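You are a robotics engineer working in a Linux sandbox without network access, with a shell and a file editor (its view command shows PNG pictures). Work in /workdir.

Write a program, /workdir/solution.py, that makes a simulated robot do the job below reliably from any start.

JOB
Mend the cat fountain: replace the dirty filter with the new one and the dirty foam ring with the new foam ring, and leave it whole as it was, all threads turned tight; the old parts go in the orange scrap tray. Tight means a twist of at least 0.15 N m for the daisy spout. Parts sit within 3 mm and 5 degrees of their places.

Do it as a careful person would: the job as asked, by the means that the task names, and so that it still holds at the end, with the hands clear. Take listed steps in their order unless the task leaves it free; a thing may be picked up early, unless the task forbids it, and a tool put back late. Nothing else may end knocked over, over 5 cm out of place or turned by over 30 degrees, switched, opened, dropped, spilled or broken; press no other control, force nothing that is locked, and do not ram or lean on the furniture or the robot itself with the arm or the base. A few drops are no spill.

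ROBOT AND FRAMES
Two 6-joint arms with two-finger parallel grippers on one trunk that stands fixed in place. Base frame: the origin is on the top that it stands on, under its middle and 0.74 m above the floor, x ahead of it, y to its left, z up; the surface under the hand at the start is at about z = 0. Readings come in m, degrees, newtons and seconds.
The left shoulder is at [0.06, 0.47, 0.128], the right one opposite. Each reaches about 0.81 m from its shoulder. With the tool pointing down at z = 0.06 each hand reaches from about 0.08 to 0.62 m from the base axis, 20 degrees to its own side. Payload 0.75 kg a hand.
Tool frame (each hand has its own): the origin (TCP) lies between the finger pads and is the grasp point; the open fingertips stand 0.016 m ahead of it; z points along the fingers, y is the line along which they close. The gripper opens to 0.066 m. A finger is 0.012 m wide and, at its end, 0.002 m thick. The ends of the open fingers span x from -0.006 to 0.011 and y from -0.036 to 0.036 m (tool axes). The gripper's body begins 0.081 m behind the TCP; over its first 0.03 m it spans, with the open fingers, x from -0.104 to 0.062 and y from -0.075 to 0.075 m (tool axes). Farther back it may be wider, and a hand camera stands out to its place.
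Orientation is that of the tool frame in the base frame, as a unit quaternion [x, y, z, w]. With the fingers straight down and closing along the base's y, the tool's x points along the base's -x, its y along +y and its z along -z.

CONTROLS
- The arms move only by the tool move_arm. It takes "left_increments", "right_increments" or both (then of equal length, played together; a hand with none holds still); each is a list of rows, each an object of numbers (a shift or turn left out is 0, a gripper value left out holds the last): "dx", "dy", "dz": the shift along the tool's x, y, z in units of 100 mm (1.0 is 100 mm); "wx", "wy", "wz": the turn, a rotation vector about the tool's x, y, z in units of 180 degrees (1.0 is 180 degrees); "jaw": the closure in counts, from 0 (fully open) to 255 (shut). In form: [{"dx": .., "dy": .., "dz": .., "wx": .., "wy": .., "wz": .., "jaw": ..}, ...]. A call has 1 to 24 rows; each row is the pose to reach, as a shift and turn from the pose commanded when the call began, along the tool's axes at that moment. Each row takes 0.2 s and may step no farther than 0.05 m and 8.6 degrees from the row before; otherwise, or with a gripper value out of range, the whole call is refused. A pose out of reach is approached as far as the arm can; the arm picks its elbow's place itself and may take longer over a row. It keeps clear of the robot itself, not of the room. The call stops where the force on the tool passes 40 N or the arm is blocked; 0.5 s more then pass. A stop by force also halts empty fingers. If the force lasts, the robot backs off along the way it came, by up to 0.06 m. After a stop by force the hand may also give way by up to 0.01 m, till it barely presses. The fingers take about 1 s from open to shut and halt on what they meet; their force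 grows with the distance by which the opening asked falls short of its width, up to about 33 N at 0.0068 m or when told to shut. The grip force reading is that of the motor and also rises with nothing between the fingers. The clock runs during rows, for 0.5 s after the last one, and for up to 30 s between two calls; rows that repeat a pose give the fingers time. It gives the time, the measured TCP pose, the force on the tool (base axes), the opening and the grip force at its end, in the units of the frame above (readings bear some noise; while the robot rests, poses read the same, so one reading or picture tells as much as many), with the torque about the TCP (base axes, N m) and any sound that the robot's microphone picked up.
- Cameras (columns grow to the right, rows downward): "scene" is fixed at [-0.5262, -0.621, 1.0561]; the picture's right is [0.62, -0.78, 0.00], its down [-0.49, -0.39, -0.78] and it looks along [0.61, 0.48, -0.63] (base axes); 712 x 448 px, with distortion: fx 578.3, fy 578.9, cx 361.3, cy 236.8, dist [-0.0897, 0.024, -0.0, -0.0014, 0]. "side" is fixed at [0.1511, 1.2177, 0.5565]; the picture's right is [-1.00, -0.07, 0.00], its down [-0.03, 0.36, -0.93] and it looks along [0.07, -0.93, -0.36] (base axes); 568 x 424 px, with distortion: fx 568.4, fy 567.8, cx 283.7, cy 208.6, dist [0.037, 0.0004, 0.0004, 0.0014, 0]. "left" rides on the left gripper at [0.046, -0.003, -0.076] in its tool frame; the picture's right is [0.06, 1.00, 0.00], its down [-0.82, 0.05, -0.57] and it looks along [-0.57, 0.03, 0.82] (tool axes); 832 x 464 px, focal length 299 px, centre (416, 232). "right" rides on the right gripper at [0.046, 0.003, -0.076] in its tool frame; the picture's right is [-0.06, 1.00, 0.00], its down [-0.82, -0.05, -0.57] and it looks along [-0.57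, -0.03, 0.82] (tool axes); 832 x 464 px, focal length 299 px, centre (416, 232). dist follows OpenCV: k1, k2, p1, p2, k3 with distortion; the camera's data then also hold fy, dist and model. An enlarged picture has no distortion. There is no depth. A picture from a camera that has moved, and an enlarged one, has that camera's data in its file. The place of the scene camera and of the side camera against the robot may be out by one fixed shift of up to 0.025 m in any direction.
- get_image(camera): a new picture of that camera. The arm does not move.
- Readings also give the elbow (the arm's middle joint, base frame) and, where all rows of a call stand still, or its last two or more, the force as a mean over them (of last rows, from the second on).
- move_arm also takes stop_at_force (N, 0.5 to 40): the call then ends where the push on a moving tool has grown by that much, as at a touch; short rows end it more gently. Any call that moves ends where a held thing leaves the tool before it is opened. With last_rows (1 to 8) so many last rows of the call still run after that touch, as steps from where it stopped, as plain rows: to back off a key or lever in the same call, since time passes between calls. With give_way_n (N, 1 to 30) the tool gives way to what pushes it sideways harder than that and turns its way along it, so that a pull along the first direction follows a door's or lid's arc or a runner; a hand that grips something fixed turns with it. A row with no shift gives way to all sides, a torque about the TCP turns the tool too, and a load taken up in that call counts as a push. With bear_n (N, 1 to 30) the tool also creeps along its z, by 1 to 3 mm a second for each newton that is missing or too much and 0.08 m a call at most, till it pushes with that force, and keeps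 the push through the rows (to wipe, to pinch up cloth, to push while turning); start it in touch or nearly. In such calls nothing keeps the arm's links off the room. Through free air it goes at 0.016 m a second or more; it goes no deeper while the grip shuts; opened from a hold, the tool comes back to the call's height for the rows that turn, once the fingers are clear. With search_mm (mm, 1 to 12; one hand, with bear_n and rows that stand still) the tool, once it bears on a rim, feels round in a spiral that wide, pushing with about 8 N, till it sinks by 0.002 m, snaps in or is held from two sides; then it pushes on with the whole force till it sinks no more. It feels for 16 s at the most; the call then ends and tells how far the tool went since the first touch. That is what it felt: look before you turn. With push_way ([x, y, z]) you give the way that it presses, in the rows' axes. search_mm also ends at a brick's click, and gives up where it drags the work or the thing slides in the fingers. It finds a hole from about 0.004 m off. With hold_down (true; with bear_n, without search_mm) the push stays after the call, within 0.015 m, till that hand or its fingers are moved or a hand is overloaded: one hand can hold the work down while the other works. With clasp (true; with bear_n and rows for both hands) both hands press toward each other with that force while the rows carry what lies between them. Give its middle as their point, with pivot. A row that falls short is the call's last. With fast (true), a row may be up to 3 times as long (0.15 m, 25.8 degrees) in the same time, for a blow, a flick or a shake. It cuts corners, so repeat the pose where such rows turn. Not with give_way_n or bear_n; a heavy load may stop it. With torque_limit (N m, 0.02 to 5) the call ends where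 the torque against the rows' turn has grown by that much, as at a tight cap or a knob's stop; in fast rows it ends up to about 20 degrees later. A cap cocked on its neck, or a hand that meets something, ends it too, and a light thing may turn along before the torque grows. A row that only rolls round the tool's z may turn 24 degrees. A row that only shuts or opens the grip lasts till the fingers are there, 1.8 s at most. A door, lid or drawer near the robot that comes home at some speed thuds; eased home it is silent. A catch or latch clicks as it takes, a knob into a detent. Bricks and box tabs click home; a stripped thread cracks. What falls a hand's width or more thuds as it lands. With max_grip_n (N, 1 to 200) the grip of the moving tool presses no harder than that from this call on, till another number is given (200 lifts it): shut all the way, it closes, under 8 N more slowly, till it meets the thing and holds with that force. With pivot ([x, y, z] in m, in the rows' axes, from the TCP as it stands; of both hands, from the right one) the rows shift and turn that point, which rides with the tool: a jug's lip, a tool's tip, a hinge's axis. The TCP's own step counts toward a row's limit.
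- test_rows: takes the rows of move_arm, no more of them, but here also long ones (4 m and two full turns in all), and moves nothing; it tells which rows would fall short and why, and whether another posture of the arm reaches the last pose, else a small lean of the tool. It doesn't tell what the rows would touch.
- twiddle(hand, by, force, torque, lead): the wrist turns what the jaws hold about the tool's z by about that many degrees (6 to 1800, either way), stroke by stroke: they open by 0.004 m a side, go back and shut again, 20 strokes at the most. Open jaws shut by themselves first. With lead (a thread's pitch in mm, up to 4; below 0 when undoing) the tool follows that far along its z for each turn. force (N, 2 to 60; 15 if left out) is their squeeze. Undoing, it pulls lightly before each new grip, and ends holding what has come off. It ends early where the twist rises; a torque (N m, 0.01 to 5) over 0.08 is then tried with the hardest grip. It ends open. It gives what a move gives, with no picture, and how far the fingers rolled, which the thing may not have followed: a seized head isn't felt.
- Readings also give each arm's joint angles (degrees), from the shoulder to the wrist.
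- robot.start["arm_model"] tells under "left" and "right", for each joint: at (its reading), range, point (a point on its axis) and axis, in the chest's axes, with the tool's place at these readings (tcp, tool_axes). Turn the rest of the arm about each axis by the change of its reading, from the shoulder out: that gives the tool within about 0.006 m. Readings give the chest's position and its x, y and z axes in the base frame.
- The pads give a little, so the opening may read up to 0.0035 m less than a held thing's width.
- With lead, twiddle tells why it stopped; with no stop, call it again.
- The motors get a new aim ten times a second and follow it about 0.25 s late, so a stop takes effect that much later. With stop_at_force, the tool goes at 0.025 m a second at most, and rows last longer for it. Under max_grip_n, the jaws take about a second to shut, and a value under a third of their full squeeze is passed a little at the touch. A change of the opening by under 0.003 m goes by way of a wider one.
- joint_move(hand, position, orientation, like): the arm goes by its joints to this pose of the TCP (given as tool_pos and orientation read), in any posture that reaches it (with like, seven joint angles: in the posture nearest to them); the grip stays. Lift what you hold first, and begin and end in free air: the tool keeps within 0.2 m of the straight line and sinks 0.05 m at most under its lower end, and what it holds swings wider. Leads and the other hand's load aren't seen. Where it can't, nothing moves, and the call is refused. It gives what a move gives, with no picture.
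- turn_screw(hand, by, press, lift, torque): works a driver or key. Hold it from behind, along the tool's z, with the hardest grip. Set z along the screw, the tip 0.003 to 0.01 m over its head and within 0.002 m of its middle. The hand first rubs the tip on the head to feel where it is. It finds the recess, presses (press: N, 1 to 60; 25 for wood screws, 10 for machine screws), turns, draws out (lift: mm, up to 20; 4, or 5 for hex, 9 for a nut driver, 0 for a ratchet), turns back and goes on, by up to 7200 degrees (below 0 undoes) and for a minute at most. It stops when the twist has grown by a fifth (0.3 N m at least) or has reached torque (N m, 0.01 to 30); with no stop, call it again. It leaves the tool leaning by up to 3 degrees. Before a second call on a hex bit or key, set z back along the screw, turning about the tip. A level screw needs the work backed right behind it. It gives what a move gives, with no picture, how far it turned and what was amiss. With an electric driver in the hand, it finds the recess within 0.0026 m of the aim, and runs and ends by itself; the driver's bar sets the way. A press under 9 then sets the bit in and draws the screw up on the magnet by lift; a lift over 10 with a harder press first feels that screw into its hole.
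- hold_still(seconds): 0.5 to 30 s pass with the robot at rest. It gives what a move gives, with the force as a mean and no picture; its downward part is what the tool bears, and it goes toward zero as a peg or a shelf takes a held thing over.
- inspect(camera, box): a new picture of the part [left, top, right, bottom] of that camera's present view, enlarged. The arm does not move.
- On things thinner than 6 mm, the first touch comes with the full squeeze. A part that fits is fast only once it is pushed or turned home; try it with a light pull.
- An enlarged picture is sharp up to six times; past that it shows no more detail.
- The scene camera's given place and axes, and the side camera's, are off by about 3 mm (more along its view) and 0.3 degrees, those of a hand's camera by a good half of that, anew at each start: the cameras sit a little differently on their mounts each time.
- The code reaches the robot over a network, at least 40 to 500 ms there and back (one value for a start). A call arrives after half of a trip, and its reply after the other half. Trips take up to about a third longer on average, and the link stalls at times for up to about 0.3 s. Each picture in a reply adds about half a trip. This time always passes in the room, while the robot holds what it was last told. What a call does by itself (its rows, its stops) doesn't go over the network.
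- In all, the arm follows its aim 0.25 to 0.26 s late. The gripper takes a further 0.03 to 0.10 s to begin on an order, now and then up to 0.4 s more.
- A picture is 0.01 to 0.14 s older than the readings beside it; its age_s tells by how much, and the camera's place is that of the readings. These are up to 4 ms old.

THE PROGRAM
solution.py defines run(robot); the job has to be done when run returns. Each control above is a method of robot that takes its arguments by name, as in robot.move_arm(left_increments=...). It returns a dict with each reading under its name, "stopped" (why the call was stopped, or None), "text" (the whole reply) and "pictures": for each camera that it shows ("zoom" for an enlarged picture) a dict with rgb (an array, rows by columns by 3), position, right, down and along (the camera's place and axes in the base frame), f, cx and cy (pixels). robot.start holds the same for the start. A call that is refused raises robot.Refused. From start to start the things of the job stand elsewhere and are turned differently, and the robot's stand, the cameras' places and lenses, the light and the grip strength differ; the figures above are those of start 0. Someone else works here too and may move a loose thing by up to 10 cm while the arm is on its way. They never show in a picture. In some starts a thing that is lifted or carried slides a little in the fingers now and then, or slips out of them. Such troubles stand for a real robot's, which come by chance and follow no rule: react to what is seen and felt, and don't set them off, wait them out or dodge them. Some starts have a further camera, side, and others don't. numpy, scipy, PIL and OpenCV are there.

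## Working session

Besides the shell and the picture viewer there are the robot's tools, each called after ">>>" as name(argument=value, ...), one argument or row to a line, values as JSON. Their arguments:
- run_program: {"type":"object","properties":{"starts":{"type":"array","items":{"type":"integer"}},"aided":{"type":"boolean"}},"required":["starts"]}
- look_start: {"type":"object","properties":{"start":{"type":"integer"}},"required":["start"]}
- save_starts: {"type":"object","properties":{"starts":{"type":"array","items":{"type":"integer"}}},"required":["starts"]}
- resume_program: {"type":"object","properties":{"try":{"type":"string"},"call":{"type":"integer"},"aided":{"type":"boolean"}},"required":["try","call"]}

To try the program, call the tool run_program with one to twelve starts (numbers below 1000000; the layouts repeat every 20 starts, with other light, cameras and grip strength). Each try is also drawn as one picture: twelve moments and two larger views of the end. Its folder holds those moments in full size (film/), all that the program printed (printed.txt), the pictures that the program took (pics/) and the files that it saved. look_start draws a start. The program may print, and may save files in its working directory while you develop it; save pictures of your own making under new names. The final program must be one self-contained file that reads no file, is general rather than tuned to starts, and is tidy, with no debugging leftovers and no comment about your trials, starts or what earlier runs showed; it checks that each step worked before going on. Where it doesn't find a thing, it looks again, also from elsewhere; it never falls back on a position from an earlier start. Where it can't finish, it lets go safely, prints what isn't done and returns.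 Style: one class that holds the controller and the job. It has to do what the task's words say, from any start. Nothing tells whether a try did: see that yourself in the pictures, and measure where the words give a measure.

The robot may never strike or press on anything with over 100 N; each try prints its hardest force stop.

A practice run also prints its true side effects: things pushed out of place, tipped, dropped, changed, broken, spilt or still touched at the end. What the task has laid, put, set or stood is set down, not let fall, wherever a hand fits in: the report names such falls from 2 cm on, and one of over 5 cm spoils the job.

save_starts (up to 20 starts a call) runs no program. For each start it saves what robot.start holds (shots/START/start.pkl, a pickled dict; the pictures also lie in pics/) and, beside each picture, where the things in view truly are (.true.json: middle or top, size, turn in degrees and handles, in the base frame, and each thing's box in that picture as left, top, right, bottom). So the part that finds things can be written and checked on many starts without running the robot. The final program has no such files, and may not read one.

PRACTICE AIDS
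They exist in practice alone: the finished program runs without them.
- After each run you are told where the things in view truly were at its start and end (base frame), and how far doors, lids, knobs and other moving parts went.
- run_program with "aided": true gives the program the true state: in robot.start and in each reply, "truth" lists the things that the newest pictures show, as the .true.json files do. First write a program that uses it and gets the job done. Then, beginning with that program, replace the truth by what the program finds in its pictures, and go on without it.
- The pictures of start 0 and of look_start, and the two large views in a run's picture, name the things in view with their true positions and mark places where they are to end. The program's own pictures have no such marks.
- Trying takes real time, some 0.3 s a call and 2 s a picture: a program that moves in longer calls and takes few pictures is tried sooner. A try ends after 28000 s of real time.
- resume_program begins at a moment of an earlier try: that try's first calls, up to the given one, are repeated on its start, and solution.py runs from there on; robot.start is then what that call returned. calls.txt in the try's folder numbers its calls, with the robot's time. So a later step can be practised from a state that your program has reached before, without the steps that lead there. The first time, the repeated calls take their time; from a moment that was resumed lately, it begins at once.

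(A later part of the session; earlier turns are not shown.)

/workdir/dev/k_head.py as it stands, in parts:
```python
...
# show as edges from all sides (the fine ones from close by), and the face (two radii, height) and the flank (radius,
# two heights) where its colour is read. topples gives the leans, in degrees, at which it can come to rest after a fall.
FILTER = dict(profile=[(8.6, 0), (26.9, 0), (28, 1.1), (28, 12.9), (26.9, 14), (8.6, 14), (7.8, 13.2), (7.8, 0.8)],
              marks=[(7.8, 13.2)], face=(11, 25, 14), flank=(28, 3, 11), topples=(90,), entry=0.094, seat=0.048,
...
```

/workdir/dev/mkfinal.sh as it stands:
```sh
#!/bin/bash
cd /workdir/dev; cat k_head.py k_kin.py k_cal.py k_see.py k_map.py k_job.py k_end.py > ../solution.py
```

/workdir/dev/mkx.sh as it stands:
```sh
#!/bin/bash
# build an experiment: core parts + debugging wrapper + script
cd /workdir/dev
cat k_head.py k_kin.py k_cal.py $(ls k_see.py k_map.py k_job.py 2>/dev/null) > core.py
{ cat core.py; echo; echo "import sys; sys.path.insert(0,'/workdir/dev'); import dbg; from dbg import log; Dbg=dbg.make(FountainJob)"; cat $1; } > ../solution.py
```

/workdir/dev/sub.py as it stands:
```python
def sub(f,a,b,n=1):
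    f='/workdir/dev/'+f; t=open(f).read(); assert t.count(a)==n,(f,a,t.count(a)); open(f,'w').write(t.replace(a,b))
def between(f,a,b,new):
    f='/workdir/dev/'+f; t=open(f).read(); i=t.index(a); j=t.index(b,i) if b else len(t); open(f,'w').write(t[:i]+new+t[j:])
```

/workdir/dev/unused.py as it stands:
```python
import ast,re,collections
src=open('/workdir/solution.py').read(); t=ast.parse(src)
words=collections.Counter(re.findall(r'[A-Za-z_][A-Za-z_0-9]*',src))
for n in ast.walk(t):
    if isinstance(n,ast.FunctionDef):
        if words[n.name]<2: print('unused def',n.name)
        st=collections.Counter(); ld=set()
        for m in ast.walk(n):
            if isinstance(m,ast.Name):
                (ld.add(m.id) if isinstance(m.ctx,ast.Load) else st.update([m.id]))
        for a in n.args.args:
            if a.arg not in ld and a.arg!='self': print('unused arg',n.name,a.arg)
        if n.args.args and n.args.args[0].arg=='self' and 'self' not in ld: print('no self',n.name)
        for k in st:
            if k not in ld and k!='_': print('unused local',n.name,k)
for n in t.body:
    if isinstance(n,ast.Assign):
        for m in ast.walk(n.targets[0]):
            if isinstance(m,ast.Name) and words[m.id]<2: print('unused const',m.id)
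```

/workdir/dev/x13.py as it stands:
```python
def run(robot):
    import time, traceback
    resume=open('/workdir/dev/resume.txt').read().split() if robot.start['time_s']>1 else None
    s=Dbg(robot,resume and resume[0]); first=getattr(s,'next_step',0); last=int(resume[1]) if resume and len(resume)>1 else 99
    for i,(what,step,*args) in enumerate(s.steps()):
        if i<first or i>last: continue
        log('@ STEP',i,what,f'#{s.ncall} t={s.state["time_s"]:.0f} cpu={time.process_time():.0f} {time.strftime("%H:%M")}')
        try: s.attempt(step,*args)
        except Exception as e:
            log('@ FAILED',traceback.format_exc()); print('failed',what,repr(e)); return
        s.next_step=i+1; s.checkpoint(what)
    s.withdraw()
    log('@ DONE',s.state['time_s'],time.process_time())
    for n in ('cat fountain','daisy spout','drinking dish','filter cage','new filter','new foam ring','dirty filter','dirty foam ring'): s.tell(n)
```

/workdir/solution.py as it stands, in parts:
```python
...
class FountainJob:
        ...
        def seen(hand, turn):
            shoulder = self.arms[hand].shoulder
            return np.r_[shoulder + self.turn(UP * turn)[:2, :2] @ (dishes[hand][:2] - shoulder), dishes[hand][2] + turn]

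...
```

```bash
cd /workdir && cat dev/k_job.py | head -330
```

```text
    # ---------------------------------------------------------------- keeping track of the parts

    def note(self, name, pose):
        """Keep a part's measured pose. Its turn about its own axis does not show, and stays as it was."""
        self.poses[name] = (pose[0], self.aligned(self.poses.get(name, pose)[1], pose[1][:, 2]))

    def by_the_bowl(self, name):
        return np.linalg.norm((self.poses[name][0] - self.poses[BOWL][0])[:2]) < 0.108

    def find_rim(self, view, reach):
        """The open bowl in a view, within reach of its last place, or None.
        The rim's inner edge can pass for the outer one, so the fit is also begun a rim's width to all sides."""
        steps, (place, axes) = np.arange(-reach, reach + 0.001, 0.04), self.poses[BOWL]
        spread, others = [0.004, 0.004, 0.0005, 0.2 * DEG], self.solids(BOWL)
        snapped = [self.snap(view, BOWL, (place + [x, y, 0], axes), 0.025, others) for x in steps for y in steps]
        for _ in range(2):
            snapped = [self.snap(view, BOWL, pose, 0.006, others) for _, pose in sorted(snapped, key=lambda s: -s[0])[:5]]
        starts = [place] + [pose[0] for _, pose in snapped]
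        for _ in range(3):
            fits = [self.fit_part([view], BOWL, (start * [1, 1, 0], axes), spread, others, WINDOWS[2:]) for start in starts]
            best = max(fits, key=lambda fit: fit.support * (fit.count >= 20))
            starts = [best.pose[0]] + [best.pose[0] + np.r_[0.004 * self.heading(turn * DEG), 0] for turn in range(0, 360, 45)]
        return best if best.support > 0.6 and best.count >= 20 else None

    def see_bowl(self, view, reach=0.0):
        """Measure the fountain's place, by the dish while that is on, else by the bowl's rim. Gives whether it was seen."""
        if DISH in self.stack:
            found = self.find_dashes(view, self.poses[DISH][0])
            if found and self.lean_of(found.pose) > 2 * DEG:
                self.note(DISH, found.pose)
            elif found:
                self.put_bowl(found.middle)
        else:
            found = self.find_rim(view, reach)
            if found:
                self.put_bowl(found.pose[0])
        return found is not None

    def see(self, views, name, centre, reach=0.0):
        """Measure a part where it is thought to be or, failing that, within reach of centre. Gives whether it was seen."""
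        if name == BOWL or name in self.stack:
            return self.see_bowl(views[-1]) or (reach > 0 and self.see_bowl(views[-1], reach))
        if name == DISH:
            found = self.find_dashes(views[-1], self.poses[DISH][0] * [1, 1, 0])
            if found:
                self.note(name, (np.r_[found.middle, 0], np.eye(3)))
            return found is not None
        found = None
        if name in self.poses:
            askew = self.by_the_bowl(name) or self.toppled(self.poses[name])
            spread = [0.004, 0.004, 0.005, 6 * DEG] if askew else [0.004, 0.004, 0.0015, DEG]
            found = self.best_fit(views, name, [(self.poses[name], spread)], 0.015)
        if reach and (found is None or found.support < 0.75):
            fits = filter(None, (found, self.spot_part(views, name, centre, reach)))
            found = max(fits, key=lambda fit: fit.support, default=None)
        if found:
            self.note(name, found.pose)
        return found is not None

    def see_held(self, hand):
        """Check that the hand still holds its part, and measure how that sits in the fingers. Gives the view."""
        arm, view = self.arms[hand], self.look(hand)
        name, (place, axes) = arm.holds, self.poses[arm.holds]
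        self.check_grip(hand)
        if name == DISH:
            found = self.find_dashes(view, place)
        else:
            spread = [0.002, 0.002, 0.002, (0.3 if name == SPOUT and self.slant(hand) < 3 * DEG else 4) * DEG]
            found = self.best_fit([view], name, [((place + view.tool[:, 2] * shift, axes), spread)
                                                 for shift in (0, -0.003, 0.003, -0.006, 0.006)], 0.008)
        if found:
            self.note(name, found.pose)
            arm.in_hand = self.compose(self.inverse((view.tcp, view.tool)), self.poses[name])
        return view

    def slant(self, hand):
        """How far the hand must lean for its part to be upright."""
        return np.arccos(np.clip(-self.arms[hand].in_hand[1][2, 2], -1, 1))

    def circle(self, centre):
        """Views of a place from above and from several sides."""
        hand = self.by_nearness(centre)[0]
        self.use(hand)
        for side, back in ((0, 0.05), (60, 0.08), (-60, 0.08), (0, 0.16), (120, 0.06), (-120, 0.06)):
            poses = (self.viewpoint(hand, centre, side * DEG, back + more, 0.19, (8 - 200 * more) * DEG)
                     for more in (0, 0.06, 0.12))
            pose = next((pose for pose in poses if pose and self.reaches(hand, *pose)), None)
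            if pose:
                self.travel(hand, *pose)
                yield self.look(hand)

    def see_in_pairs(self, views, name, centre):
        """Find a part near centre that is half hidden or has toppled, in two views at once. Gives whether it was seen."""
        for toppled in (False, True) if self.parts[name].topples else ():
            fits = [self.spot_part(pair, name, centre, 0.16, toppled=toppled) for pair in zip(np.roll(views, 1), views)]
            if any(fits):
                self.poses[name] = max(filter(None, fits), key=lambda fit: fit.support).pose
                return True
        return False

    def search(self, name):
        """Look for a part where it was last, then in the bowl, then all over the table."""
        for centre in [self.poses[known][0] for known in dict.fromkeys((name, BOWL)) if known in self.poses]:
            views = []
            for view in self.circle(centre):
                views.append(view)
                if self.see([view], name, centre, 0.16):
                    return
            if self.see_in_pairs(views, name, centre):
                return
        for view in map(self.prepare, self.look_all_over()):
            if self.see([view], name, view.place, 0.4):
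                return
            found = self.parts[name].topples and self.spot_part([view], name, view.place, 0.4, toppled=True)
            if found and found.support > 0.72:
                self.poses[name] = found.pose
                return
        raise Trouble(f"the {name} is nowhere to be seen")

    def tray_views(self, hand):
        """Views of the tray from either side, past what the hand holds."""
        for side in (0.09, -0.09):
            aim = self.tray[0][:2] + side * self.heading(self.bearing(hand, self.tray[0]) + np.pi / 2)
            poses = (self.viewpoint(hand, aim, 0, back, z, pitch * DEG)
                     for back, z, pitch in ((0.05, 0.26, 0), (0.0, 0.26, 12), (0.09, 0.23, -10), (0.14, 0.2, -20)))
            pose = next(filter(None, poses), None)
            if pose:
                self.travel(hand, *pose)
                yield self.look(hand)

    def find_tray(self, hand):
        """Look at the tray until two measures agree; where it is not seen, look all over the table."""
        for _ in range(4):
            before = self.tray
            if before is None or not self.see_tray(list(self.tray_views(hand))):
                self.tray = None
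                if not self.see_tray(self.look_all_over()):
                    break
            elif np.linalg.norm(self.tray[0] - before[0]) < 0.02:
                return
        raise Trouble("the scrap tray is nowhere to be seen")

    # ---------------------------------------------------------------- taking and setting down

    def opening_for(self, name):
        return min(OPEN, self.parts[name].width + 0.012)

    def caught(self, name):
        """Whether a ring is pinched on the bowl's wall."""
        foot = self.poses[name][0] - self.poses[BOWL][0]
        return (name in RINGS and not self.on_edge(name) and abs(np.linalg.norm(foot[:2]) - 0.09) < 0.011
                and foot[2] < self.parts[BOWL].face[2] - 0.004)

    def on_edge(self, name):
        return name in RINGS and self.toppled(self.poses[name])

    def grasp_pose(self, name, tool):
        part, (foot, axes) = self.parts[name], self.poses[name]
        if self.on_edge(name):
            return foot + axes[:, 2] * part.height / 2 - tool[:, 2] * (part.radius - 0.003), tool
        pads = foot + axes[:, 2] * (part.grip - PAD + 0.004 * abs(tool[:, 0] @ axes[:, 2]) - 0.005 * self.caught(name))
        return pads - tool @ [0.002 * (name in RINGS), 0, PAD], tool

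    def upright_grasps(self, hand, name, lean):
        """Tool axes for taking a part across its width, and their costs. On a ring the hand leans against its axis by lean
        at least; on the other parts it leans only where nothing else will do."""
        ring, caught, (foot, axes) = name in RINGS, self.caught(name), self.poses[name]
        steepest = 50 if ring else 0 if name in self.stack else 30
        pitches = np.arange(-steepest, steepest + 1, 10) * DEG
        tilt = self.aligned(np.eye(3), axes[:, 2] if self.lean_of(self.poses[name]) > 3 * DEG else UP)
        outward = self.bearing(hand, foot)
        if name not in self.stack and self.by_the_bowl(name):
            outward = self.angle_of(foot - self.poses[BOWL][0])
        for yaw in outward + np.arange(0, 360, 90 if caught else 15) * DEG:
            for pitch in pitches[np.abs(pitches) >= -lean * ring - DEG]:
                tool = tilt @ self.downward(yaw, pitch)
                yield tool, ((20 if caught else 3) * pitch ** 2 + 0.1 * (pitch > 0) + 2 * self.lean_of((foot, tool)) ** 2
                             + 20 * (abs(pitch) > self.parts[name].slant))

    def toppled_grasps(self, name):
        """Tool axes for taking a toppled part, and their costs: a ring by its faces, the spout by its head from near its top."""
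        ring, axis = name in RINGS, self.poses[name][1][:, 2]
        for yaw in self.angle_of(axis) + np.arange(90 * ring, 360, 15 if axis[2] < -0.95 else 180) * DEG:
            for pitch in np.arange(-40, 41, 10) * DEG:
                tool = self.downward(yaw, pitch)
                yield tool, 3 * pitch ** 2 if ring else 10 * np.arccos(np.clip(-tool[:, 2] @ axis, -1, 0.8))

    def plan_grasp(self, hand, name, lean):
        """The best grasp of a part, unlike those that failed."""
        part, choices = self.parts[name], []
        part.width = part.height if self.on_edge(name) else PARTS[name]["width"]
        for tool, cost in self.toppled_grasps(name) if self.toppled(self.poses[name]) else self.upright_grasps(hand, name, lean):
            tried = sum(np.linalg.norm(self.turn_of(tool.T @ failed)) < 12 * DEG for failed in self.failed_grasps[name])
            choices.append((*self.grasp_pose(name, tool), cost + 3 * tried))
        return choices[self.easiest(hand, name, self.opening_for(name), choices)][:2]

    def view_grasp(self, hand, name, place, tool):
        """Measure a part, and the bowl if that is in the way, from over the grasp. Gives the views."""
        crowded, toppled, views = name not in self.stack and self.by_the_bowl(name), self.toppled(self.poses[name]), []
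        upright = self.aligned(tool, -UP)
        axes = upright if toppled and self.reaches(hand, place, upright) else tool
        for side in (-0.03, 0.03) if crowded or toppled else (0,):
            aside = self.overhead(hand, place + side * tool[:, 1] * [1, 1, 0])
            self.travel(hand, aside if side and self.reaches(hand, aside, axes) else place, axes)
            views.append(self.look(hand))
        if crowded and not self.see(views, BOWL, None, 0.04):
            self.search(BOWL)
        if not self.see(views, name, self.poses[name][0], 0.12):
            self.search(name)
        self.travel(hand, place, tool)
        return views

    def works_up(self, name):
        """Whether a ring that is pinched on the bowl's wall is still on its way to the top."""
        heights = self.heights[name]
        heights.append(self.poses[name][0][2])
        stalled = len(heights) > 2 and heights[-1] < heights[-3] + 0.002
        if stalled and heights[-1] < 0.05:
            raise Trouble(f"the {name} is stuck fast on the bowl's wall")
        return not stalled

    def steady_bowl(self, hand):
        """Hold the bowl still by its riser for a while."""
        choices = [(self.poses[BOWL][0] + UP * 0.1, self.downward(yaw * DEG), 0) for yaw in range(0, 360, 30)]
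        place, tool, _ = choices[self.easiest(hand, BOWL, 0.03, choices)]
        self.set_fingers(hand, 0.03)
        self.travel(hand, place, tool, within=0.001)
        self.glide(hand, place, tool, stride=0.008)
        self.set_fingers(hand, 0, 8)
        self.call("hold_still", seconds=30)
        self.set_fingers(hand, 0.03)
        self.rise(hand)
        self.set_fingers(hand, OPEN)

    def approach(self, hand, name, lean):
        """Bring the open fingers round a part."""
        self.use(hand)
        self.set_fingers(hand, OPEN)
        for _ in range(15):
            (place, tool), (foot, axes), bowl = self.plan_grasp(hand, name, lean), self.poses[name], self.poses[BOWL][0]
            self.arms[hand].grasp = tool
            views = self.view_grasp(hand, name, place, tool)
            if self.caught(name) and self.works_up(name):
                self.steady_bowl(hand)
            elif (np.linalg.norm([self.poses[name][0] - foot, self.poses[BOWL][0] - bowl], axis=1).max() < 0.006
                  and self.poses[name][1][:, 2] @ axes[:, 2] > np.cos(5 * DEG)):
                break
        else:
            raise Trouble(f"the {name} does not stay in one place")
        hover = UP * (0.06 if self.toppled(self.poses[name]) else self.parts[name].height + 0.03 - self.parts[name].grip)
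        if self.by_the_bowl(name) and name not in self.stack:
            hover[2] = max(hover[2] + 0.005, 0.1 - place[2])
        self.set_fingers(hand, self.opening_for(name))
        self.settle(hand, self.grasp_pose(name, tool)[0] + hover, tool)
        if name not in self.stack:
            before = self.poses[name][0]
            if not self.see(views + [self.look(hand)], name, before) or np.linalg.norm(self.poses[name][0] - before) > 0.008:
                raise Trouble(f"the {name} is no longer under the hand")
        place = self.grasp_pose(name, tool)[0]
        if not self.glide(hand, place, tool, stride=0.008) and self.pose(hand)[0][2] > place[2] + 0.005:
            raise Trouble(f"the fingers cannot get round the {name}")

    def close_on(self, hand, name):
        self.set_fingers(hand, 0, self.parts[name].force)
        if not self.grips(hand, name):
            self.set_fingers(hand, self.opening_for(name))
            if self.toppled(self.poses[name]):
                self.poses[name] = (self.poses[name][0] * [1, 1, 0], np.eye(3))
            raise Trouble(f"the fingers missed the {name}")

    def pull(self, hand):
        """Go a little way up. Gives the force that this takes."""
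        arm, (place, tool) = self.arms[hand], self.pose(hand)
        arm.strain = 0.0
        self.glide(hand, place + UP * 0.007, tool, stride=0.007)
        return arm.strain

    def ease_out(self, hand, name):
        """Take hold of a ring that may be pinched in the bowl, and give it time to yield while the bowl's weight hangs on it."""
        place, tool = self.pose(hand)
        unladen = self.pull(hand)
        self.glide(hand, place, tool, stride=0.007)
        self.close_on(hand, name)
        for _ in range(5):
            laden = self.pull(hand) > unladen + 3
            if not self.grips(hand, name):
                raise Trouble(f"the {name} has left the {hand} hand")
            if not laden:
                return
            self.call("hold_still", seconds=30)
        self.glide(hand, place, tool, stride=0.003)
        raise Trouble(f"the {name} does not come out of the bowl")

    def pick(self, hand, name, lean):
        """Take a part and lift it clear."""
        arm, part = self.arms[hand], self.parts[name]
        try:
            self.approach(hand, name, lean)
        except Trouble:
            self.failed_grasps[name].append(arm.grasp)
            raise
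        unscrewing = name == SPOUT and name in self.stack
        if unscrewing:
            self.unscrew(hand)
        place, tool = self.pose(hand)
        foot, axes = self.compose(self.inverse((place, tool)), self.poses[name])
        clear = place + UP * max(part.entry - self.poses[name][0][2], 0.005)
        if name in RINGS and name not in self.stack and self.by_the_bowl(name):
            self.ease_out(hand, name)
        elif not unscrewing:
            self.close_on(hand, name)
        axes = self.aligned(axes, axes[:, 2] * ([0, 1, 0] if self.on_edge(name) else [1, 0, 1]))
        arm.holds, arm.in_hand = name, (np.r_[foot[0], -axes[1, 2] * part.height / 2, foot[2]], axes)
        self.stack = [other for other in self.stack if other != name]
        if self.by_the_bowl(name) and clear[2] > self.pose(hand)[0][2]:
            self.glide(hand, clear, tool, stride=0.012)
        self.rise(hand)
        self.see_held(hand)

    def carrying_pose(self, hand, foot, yaw):
        """The tool pose that holds its part there, turned by yaw and as upright as the hand can lean."""
        arm = self.arms[hand]
        axes, lean = arm.in_hand[1], min(self.slant(hand), MOST_LEAN)
        up = np.r_[np.sin(lean) * self.heading(self.angle_of(axes[:, 2])), -np.cos(lean)]
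        rest = self.resting(arm.holds, foot, self.turn(UP * yaw) @ self.aligned(axes, up).T @ axes)
        return self.compose(rest, self.inverse(arm.in_hand))

    def plan_setting(self, hand, foot):
        """The best turn in which to set the held part down there; dish and cage keep the one that they had."""
```

```bash
cd /workdir && cat dev/k_job.py | tail -n +331; cat dev/k_end.py
```

```text
        name, yaws = self.arms[hand].holds, np.arange(-180, 180, 10) * DEG
        choices = [(*self.carrying_pose(hand, foot, yaw), 3 * abs(yaw) * (name in (DISH, CAGE))) for yaw in yaws]
        return yaws[self.easiest(hand, name, self.opening_for(name), choices)]

    def lower(self, hand, foot, yaw, start):
        """Lower the held part, from this height of its foot on, until it rests. Gives how far above foot it does."""
        place, tool = self.carrying_pose(hand, foot, yaw)
        self.settle(hand, place + UP * (start - foot[2]), tool)
        self.glide(hand, place - UP * 0.006, tool, stride=0.002 if self.arms[hand].holds == SPOUT else 0.003)
        return self.pose(hand)[0][2] - place[2]

    def release(self, hand):
        """Let go of the part where it rests, and go up."""
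        arm, (place, tool) = self.arms[hand], self.pose(hand)
        name, part, arm.holds = arm.holds, self.parts[arm.holds], None
        self.poses[name] = self.compose((place, tool), arm.in_hand)
        self.bear(hand)
        self.set_fingers(hand, self.opening_for(name))
        away = -0.04 * tool[:, 2] if self.slant(hand) > MOST_LEAN else UP * (part.height + 0.024 - part.grip)
        self.glide(hand, place + away, tool)
        self.rise(hand)
        self.set_fingers(hand, OPEN)

    def set_down(self, hand, foot):
        """Set the held part down on the table or in the tray."""
        name, yaw = self.arms[hand].holds, self.plan_setting(hand, foot)
        self.travel(hand, *self.carrying_pose(hand, foot, yaw))
        self.see_held(hand)
        self.move(hand, *self.carrying_pose(hand, foot + UP * 0.035, yaw), step=0.02)
        if self.lower(hand, foot, yaw, foot[2] + 0.018) > 0.009:
            self.spots[len(self.spots)] = (foot, self.parts[name].radius)
            raise Trouble(f"something lies where the {name} was to go")
        self.release(hand)
        self.poses[name] = (np.r_[self.poses[name][0][:2], foot[2]], self.aligned(self.poses[name][1], UP))
        if not self.see([self.look(hand)], name, foot, 0.08):
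            self.search(name)

    def lean_between(self, hand, name, goal):
        """The lean with which a hand carries a part from its place to goal; None if it cannot."""
        leans = [self.lean_for(hand, place) for place in (self.poses[name][0], goal)]
        return None if None in leans else min(leans)

    def set_aside(self, name, hands=None):
        """Move a part to a clear spot that these hands reach."""
        hand = self.by_nearness(self.poses[name][0])[0]
        spot = self.choose_spot(name, hands or [hand])
        lean = self.lean_between(hand, name, spot)
        if lean is None:
            raise Trouble(f"the {name} is out of reach")
        self.pick(hand, name, lean)
        self.set_down(hand, spot)

    def fetch(self, name, goal):
        """Take a part well in a hand that reaches goal, by way of the table if need be. Gives that hand."""
        for _ in range(6):
            hands = [self.main] if name in (DISH, SPOUT) else self.by_nearness(goal)
            leans = {hand: self.lean_between(hand, name, goal) for hand in hands}
            hand = max((hand for hand in hands if leans[hand] is not None), key=leans.get, default=None)
            if hand is None:
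                self.set_aside(name, HANDS)
                continue
            self.pick(hand, name, leans[hand])
            if self.slant(hand) < self.parts[name].slant + 2 * DEG:
                return hand
            self.set_down(hand, self.choose_spot(name, [hand]))
        raise Trouble(f"neither hand can bring the {name} to its place")

    # ---------------------------------------------------------------- the spout's thread

    def regrip_spout(self, hand, wrist, foot):
        """Turn the open hand back to this wrist angle, centre it on the spout, whose foot is at this height, and take hold."""
        self.bear(hand)
        self.roll(hand, wrist - self.wrist(hand))
        self.see_bowl(self.look(hand))
        self.settle(hand, self.poses[BOWL][0] + UP * (foot + self.parts[SPOUT].grip), self.downward(self.yaw(hand)))
        self.close_on(hand, SPOUT)

    def unscrew(self, hand):
        """Turn the spout, which stands between the open fingers, until it lifts without the fountain."""
        part = self.parts[SPOUT]
        for stroke in range(7):
            self.regrip_spout(hand, WRIST_END, min(part.seat + stroke * THREAD_LEAD * WRIST_END / np.pi, THREAD_START))
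            if stroke == 0:
                self.bear(hand, 0.002)
                self.roll(hand, -20 * DEG, step=4 * DEG)
            self.bear(hand)
            stopped = self.roll(hand, -WRIST_END - self.wrist(hand), THREAD_LEAD, step=8 * DEG)
            if stopped:
                raise Trouble(f"the spout does not turn freely ({stopped})")
            if stroke >= 3:
                place, tool = self.pose(hand)
                self.glide(hand, place + UP * 0.008, tool, stride=0.004)
                dish = self.find_dashes(self.look(hand), self.poses[DISH][0])
                if dish and dish.pose[0][2] - self.parts[DISH].radius * self.lean_of(dish.pose) < self.parts[DISH].seat + 0.003:
                    self.poses[SPOUT] = (self.pose(hand)[0] - UP * part.grip, np.eye(3))
                    return
                self.glide(hand, place, tool, stride=0.003)
                self.bear(hand)
            self.set_fingers(hand, OPEN)
        raise Trouble("the spout does not come off")

    def twist(self, hand):
        return self.state[hand + "_moment"][2]

    def tighten(self, hand, idle):
        """Turn on in small steps. Gives whether the twist has risen to tight."""
        for step in range(30):
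            if self.wrist(hand) > WRIST_END + 8 * DEG or (step > 14 and self.twist(hand) - idle < 0.06):
                break
            self.roll(hand, 1.5 * DEG)
            self.call("hold_still", seconds=0.5)
            if self.twist(hand) - idle > TWIST:
                return True
        return False

    def screw(self, hand):
        """Turn the spout, which is held on the riser's tip, until it is tight; then open the fingers."""
        turned, twists = 0.0, []
        while turned < 6 * 2 * np.pi:
            if self.wrist(hand) > WRIST_END - 15 * DEG:
                self.bear(hand)
                self.set_fingers(hand, OPEN)
                self.regrip_spout(hand, -WRIST_END, max(THREAD_START - THREAD_LEAD * turned / (2 * np.pi), self.parts[SPOUT].seat))
            reach = np.linalg.norm(self.pose(hand)[0][:2] - self.arms[hand].shoulder)
            self.bear(hand, 0.002 if turned < 400 * DEG else 0.001 if turned < 700 * DEG else 0.002 * (reach / 0.3) ** 2)
            before, step = self.wrist(hand), (7 if turned < 700 * DEG else 3.5) * DEG
            stopped = self.roll(hand, min(WRIST_END - before, 23 * step), THREAD_LEAD, step, torque_limit=0.12)
            turned += self.wrist(hand) - before
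            if not stopped:
                twists.append(self.twist(hand))
            elif self.tighten(hand, np.median(twists or [0.05])):
                self.set_fingers(hand, OPEN)
                if turned < 600 * DEG:
                    raise Trouble("the spout jams before it is home")
                return
        self.set_fingers(hand, OPEN)
        raise Trouble("the spout's thread does not catch")

    # ---------------------------------------------------------------- the job

    def in_tray(self, name):
        return (np.abs((self.poses[name][0] - self.tray[0]) @ self.tray[1]) < [*(TRAY_HALF - 0.02), 0.025]).all()

    def tray_place(self, name):
        """The end of the tray that is farther from the other old part, else the one nearer to the fountain."""
        ends = [self.tray[0] + way * 0.034 * self.tray[1][:, 0] for way in (-1, 1)]
        others = [self.poses[other][0] for other in (OLD_FILTER, OLD_FOAM) if other != name and self.in_tray(other)]
        return max(ends, key=lambda end: np.linalg.norm(end - others[0]) if others else -np.linalg.norm(end - self.poses[BOWL][0]))

    def scrap(self, name):
        """Put an old part in the tray."""
        if self.tray is None:
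            self.find_tray(self.main)
        if not self.in_tray(name) or name in self.fallen:
            self.fallen.discard(name)
            hand = self.fetch(name, self.tray_place(name))
            self.find_tray(hand)
            self.set_down(hand, self.tray_place(name))
            self.find_tray(hand)
        if not self.in_tray(name):
            raise Trouble(f"the {name} is not in the tray")

    def slip_on(self, hand):
        """Lower the held part over the riser as far as it goes by itself, feeling round for the way in."""
        name, part = self.arms[hand].holds, self.parts[self.arms[hand].holds]
        rest = THREAD_START if name == SPOUT else part.seat
        yaw = self.plan_setting(hand, self.poses[BOWL][0] + UP * rest)
        self.travel(hand, *self.carrying_pose(hand, self.poses[BOWL][0], yaw))
        if name == SPOUT:
            yaw += WRIST_END + self.wrist(hand)
            self.roll(hand, -WRIST_END - self.wrist(hand))
        for _ in range(2 if name == SPOUT else 6):
            self.move(hand, *self.carrying_pose(hand, self.poses[BOWL][0] + UP * (part.entry + 0.015), yaw), step=0.008)
            view = self.see_held(hand)
            if name != DISH and not self.see([view], BOWL, None, 0.12):
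                raise Trouble("the fountain is not where it was")
            # The fingers push the spout's head aside as they settle between its petals; its foot stays near the tool's axis.
            askew = np.clip(0.75 * self.arms[hand].in_hand[0][:2], -0.002, 0.002) * (name == SPOUT)
            shift = view.tool[:2, :2] @ (askew + FEELING[self.misses[name] % len(FEELING)])
            if self.lower(hand, self.poses[BOWL][0] + np.r_[shift, rest], yaw, part.entry + 0.012) < 0.004:
                return
            self.misses[name] += 1
            self.glide(hand, *self.carrying_pose(hand, self.poses[BOWL][0] + UP * (part.entry + 0.005), yaw))
        raise Trouble(f"the {name} does not go on")

    def seated(self, view, name, slack=0.004):
        """Whether the view shows the top part of the stack in its place."""
        if not self.see([view], BOWL, None, 0.08):
            return False
        seat, axes = self.poses[BOWL][0] + UP * self.parts[name].seat, self.aligned(self.poses[name][1], UP)
        if name == DISH:
            found = self.find_dashes(view, seat)
        else:
            spread = [0.001, 0.001, 0.003, (1 if name == SPOUT else 3) * DEG]
            found = self.best_fit([view], name, [((seat + UP * rise, axes), spread) for rise in (0, 0.006, 0.012)], 0.003)
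        return (found is not None and np.linalg.norm(found.pose[0] - seat) < slack
                and self.lean_of(found.pose) < (1.2 if name == DISH else 5) * DEG)

    def mount(self, name):
        """Put a part on the riser. The dish hides the bowl, which is therefore measured before the dish is taken."""
        if name == DISH:
            self.take_out(DISH)
            self.travel(self.main, self.poses[BOWL][0], self.downward(self.bearing(self.main, self.poses[BOWL][0])))
            if not self.see([self.look(self.main)], BOWL, None):
                self.search(BOWL)
        hand = self.fetch(name, self.poses[BOWL][0])
        self.slip_on(hand)
        self.stack.append(name)
        if name == SPOUT:
            self.arms[hand].holds = None
            self.screw(hand)
            self.rise(hand)
        else:
            self.release(hand)
        self.put_bowl(self.poses[BOWL][0])
        if not (self.seated(self.look(hand), name) or any(self.seated(view, name) for view in self.circle(self.poses[BOWL][0]))):
            raise Trouble(f"the {name} does not sit in its place")

    def gather(self):
        """Find the new parts, so that the hands keep clear of them."""
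        for name in (NEW_FOAM, NEW_FILTER):
            if name not in self.poses:
                self.search(name)

    def take_out(self, name):
        if self.by_the_bowl(name):
            self.set_aside(name)

    def recover(self, hand, name):
        """Find a part that has left this hand: back on the riser, or else wherever it lies."""
        under_hand = self.poses[name] = (self.pose(hand)[0] * [1, 1, 0], self.aligned(self.poses[name][1], UP))
        self.fallen.add(name)
        self.set_fingers(hand, OPEN)
        if self.by_the_bowl(name):
            self.stack.append(name)
            self.put_bowl(self.poses[BOWL][0])
            if self.seated(self.look(hand), name, 0.014):
                return
            self.stack.pop()
            self.poses[name] = under_hand
        self.search(name)

    def free_hands(self):
        """Set down what is still held, look for what was lost, and raise the open hands."""
        for hand, arm in self.arms.items():
            name = arm.holds
            if name and self.grips(hand, name):
                self.set_down(hand, self.choose_spot(name, [hand]))
            elif not arm.parked:
                arm.holds = None
                self.set_fingers(hand, min(OPEN, self.gap(hand) + 0.012))
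                self.rise(hand)
                if name:
                    self.recover(hand, name)

    def attempt(self, step, *arguments):
        for tries in range(1, TRIES + 1):
            try:
                if tries > 1:
                    self.free_hands()
                if tries > 1 and self.room is not None:
                    self.search(BOWL)
                return step(*arguments)
            except Trouble as trouble:
                if tries == TRIES:
                    raise
                print(f"Trying again: {trouble}.")

    def plan(self):
        self.survey()
        self.choose_spot(OLD_FILTER, HANDS)
        self.choose_spot(DISH, [self.main])

    def steps(self):
        steps = [("look over the table", self.plan)]
        steps += [(f"take off the {name}", self.take_out, name) for name in (SPOUT, DISH, CAGE)]
        steps += [("find the new parts", self.gather)]
        steps += [(f"scrap the {name}", self.scrap, name) for name in (OLD_FILTER, OLD_FOAM)]
        steps += [("clear the bowl", self.take_out, NEW_FILTER)]
        return steps + [(f"put on the {name}", self.mount, name) for name in (NEW_FOAM, NEW_FILTER, CAGE, DISH, SPOUT)]

    def withdraw(self):
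        """Let go of everything safely and take both hands away."""
        for action, *arguments in [(self.free_hands,)] + [(self.park, hand) for hand in HANDS]:
            try:
                action(*arguments)
            except Trouble as trouble:
                print(f"While withdrawing: {trouble}.")

    def mend(self):
        steps = self.steps()
        for done, (_, step, *arguments) in enumerate(steps):
            try:
                self.attempt(step, *arguments)
            except Trouble as trouble:
                print(f"Giving up: {trouble}. Not done: {', '.join(what for what, *_ in steps[done:])}.")
                break
        else:
            print("The fountain is mended and the old parts are in the tray.")
        self.withdraw()


def run(robot):
    FountainJob(robot).mend()
```

```bash
cd /workdir && python - <<'E'
import sys; sys.path.insert(0,'dev')
from sub import sub
sub('dev/k_head.py','''# two heights) where its colour is read. topples gives the leans, in degrees, at which it can come to rest after a fall.
''','''# two heights) where its colour is read. topples gives the leans, in degrees, at which it can come to rest after a fall,
# and least_likeness how well its colour must agree where the room has others like it.
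''')
E
grep -n least_likeness dev/k_see.py dev/k_map.py dev/k_head.py; dev/mkfinal.sh; awk 'length>132' solution.py | wc -l; python dev/unused.py; cp solution.py dev/cand_046.py; dev/mkx.sh x13.py; python -c "import ast;ast.parse(open('solution.py').read())"; cat dev/ov.sh dev/lg.sh dev/tail.sh; df -h /workdir | tail -1
```

```text
dev/k_see.py:23:        facts = {"slant": 5 * DEG, "topples": (), "flank_colour": facts["colour"], "least_likeness": 0.15, **facts}
dev/k_see.py:197:            if fit.support > 0.5 and fit.count >= 25 and fit.likeness > self.parts[name].least_likeness:
dev/k_head.py:67:    NEW_FOAM: dict(FOAM, colour=(-0.8, 0.43), least_likeness=0.65),
0
unused def __init__
#!/bin/bash
# overview of a batch: troubles only
for d in /workdir/runs/$1_start*; do echo "== $(basename $d) $(grep '^@ STEP' $d/dbg.txt | tail -1 | cut -c1-80) $(grep -c . $d/calls.txt)"; grep -E '^@ (TROUBLE|DONE)' $d/dbg.txt | cut -c1-${2:-150}; done
#!/bin/bash
# compact view of a debug log
cat /workdir/runs/$1*/dbg.txt | grep -v hold_still | sed -e "s/move_arm {'\(.\)[a-z]*_increments': /mv \1/" -e "s/'centre': //" -e "s/'foot_top_z': //" | cut -c1-${2:-160}
#!/bin/bash
# the last N hand pictures of some runs on one sheet
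N=$1; shift; cd /workdir; python dev/sheet.py 10 190 $(for r in "$@"; do ls runs/$r/pics/*_{left,right}.png | sort -t/ -k4 -n | tail -n $N; done)
/dev/vda        252G   10G   72G  13% /
Traceback (most recent call last):
  File "<stdin>", line 3, in <module>
  File "/workdir/dev/sub.py", line 2, in sub
    f='/workdir/dev/'+f; t=open(f).read(); assert t.count(a)==n,(f,a,t.count(a)); open(f,'w').write(t.replace(a,b))
                           ~~~~^^^
FileNotFoundError: [Errno 2] No such file or directory: '/workdir/dev/dev/k_head.py'
```

```bash
cd /workdir && python - <<'E'
import sys; sys.path.insert(0,'dev')
from sub import sub
sub('k_head.py','''# two heights) where its colour is read. topples gives the leans, in degrees, at which it can come to rest after a fall.
''','''# two heights) where its colour is read. topples gives the leans, in degrees, at which it can come to rest after a fall,
# and least_likeness how well its colour must agree for it to count as seen.
''')
E
dev/mkfinal.sh; awk 'length>132' solution.py | wc -l; cp solution.py dev/cand_046.py; dev/mkx.sh x13.py; python -c "import ast;ast.parse(open('solution.py').read())"
```

```text
0
```

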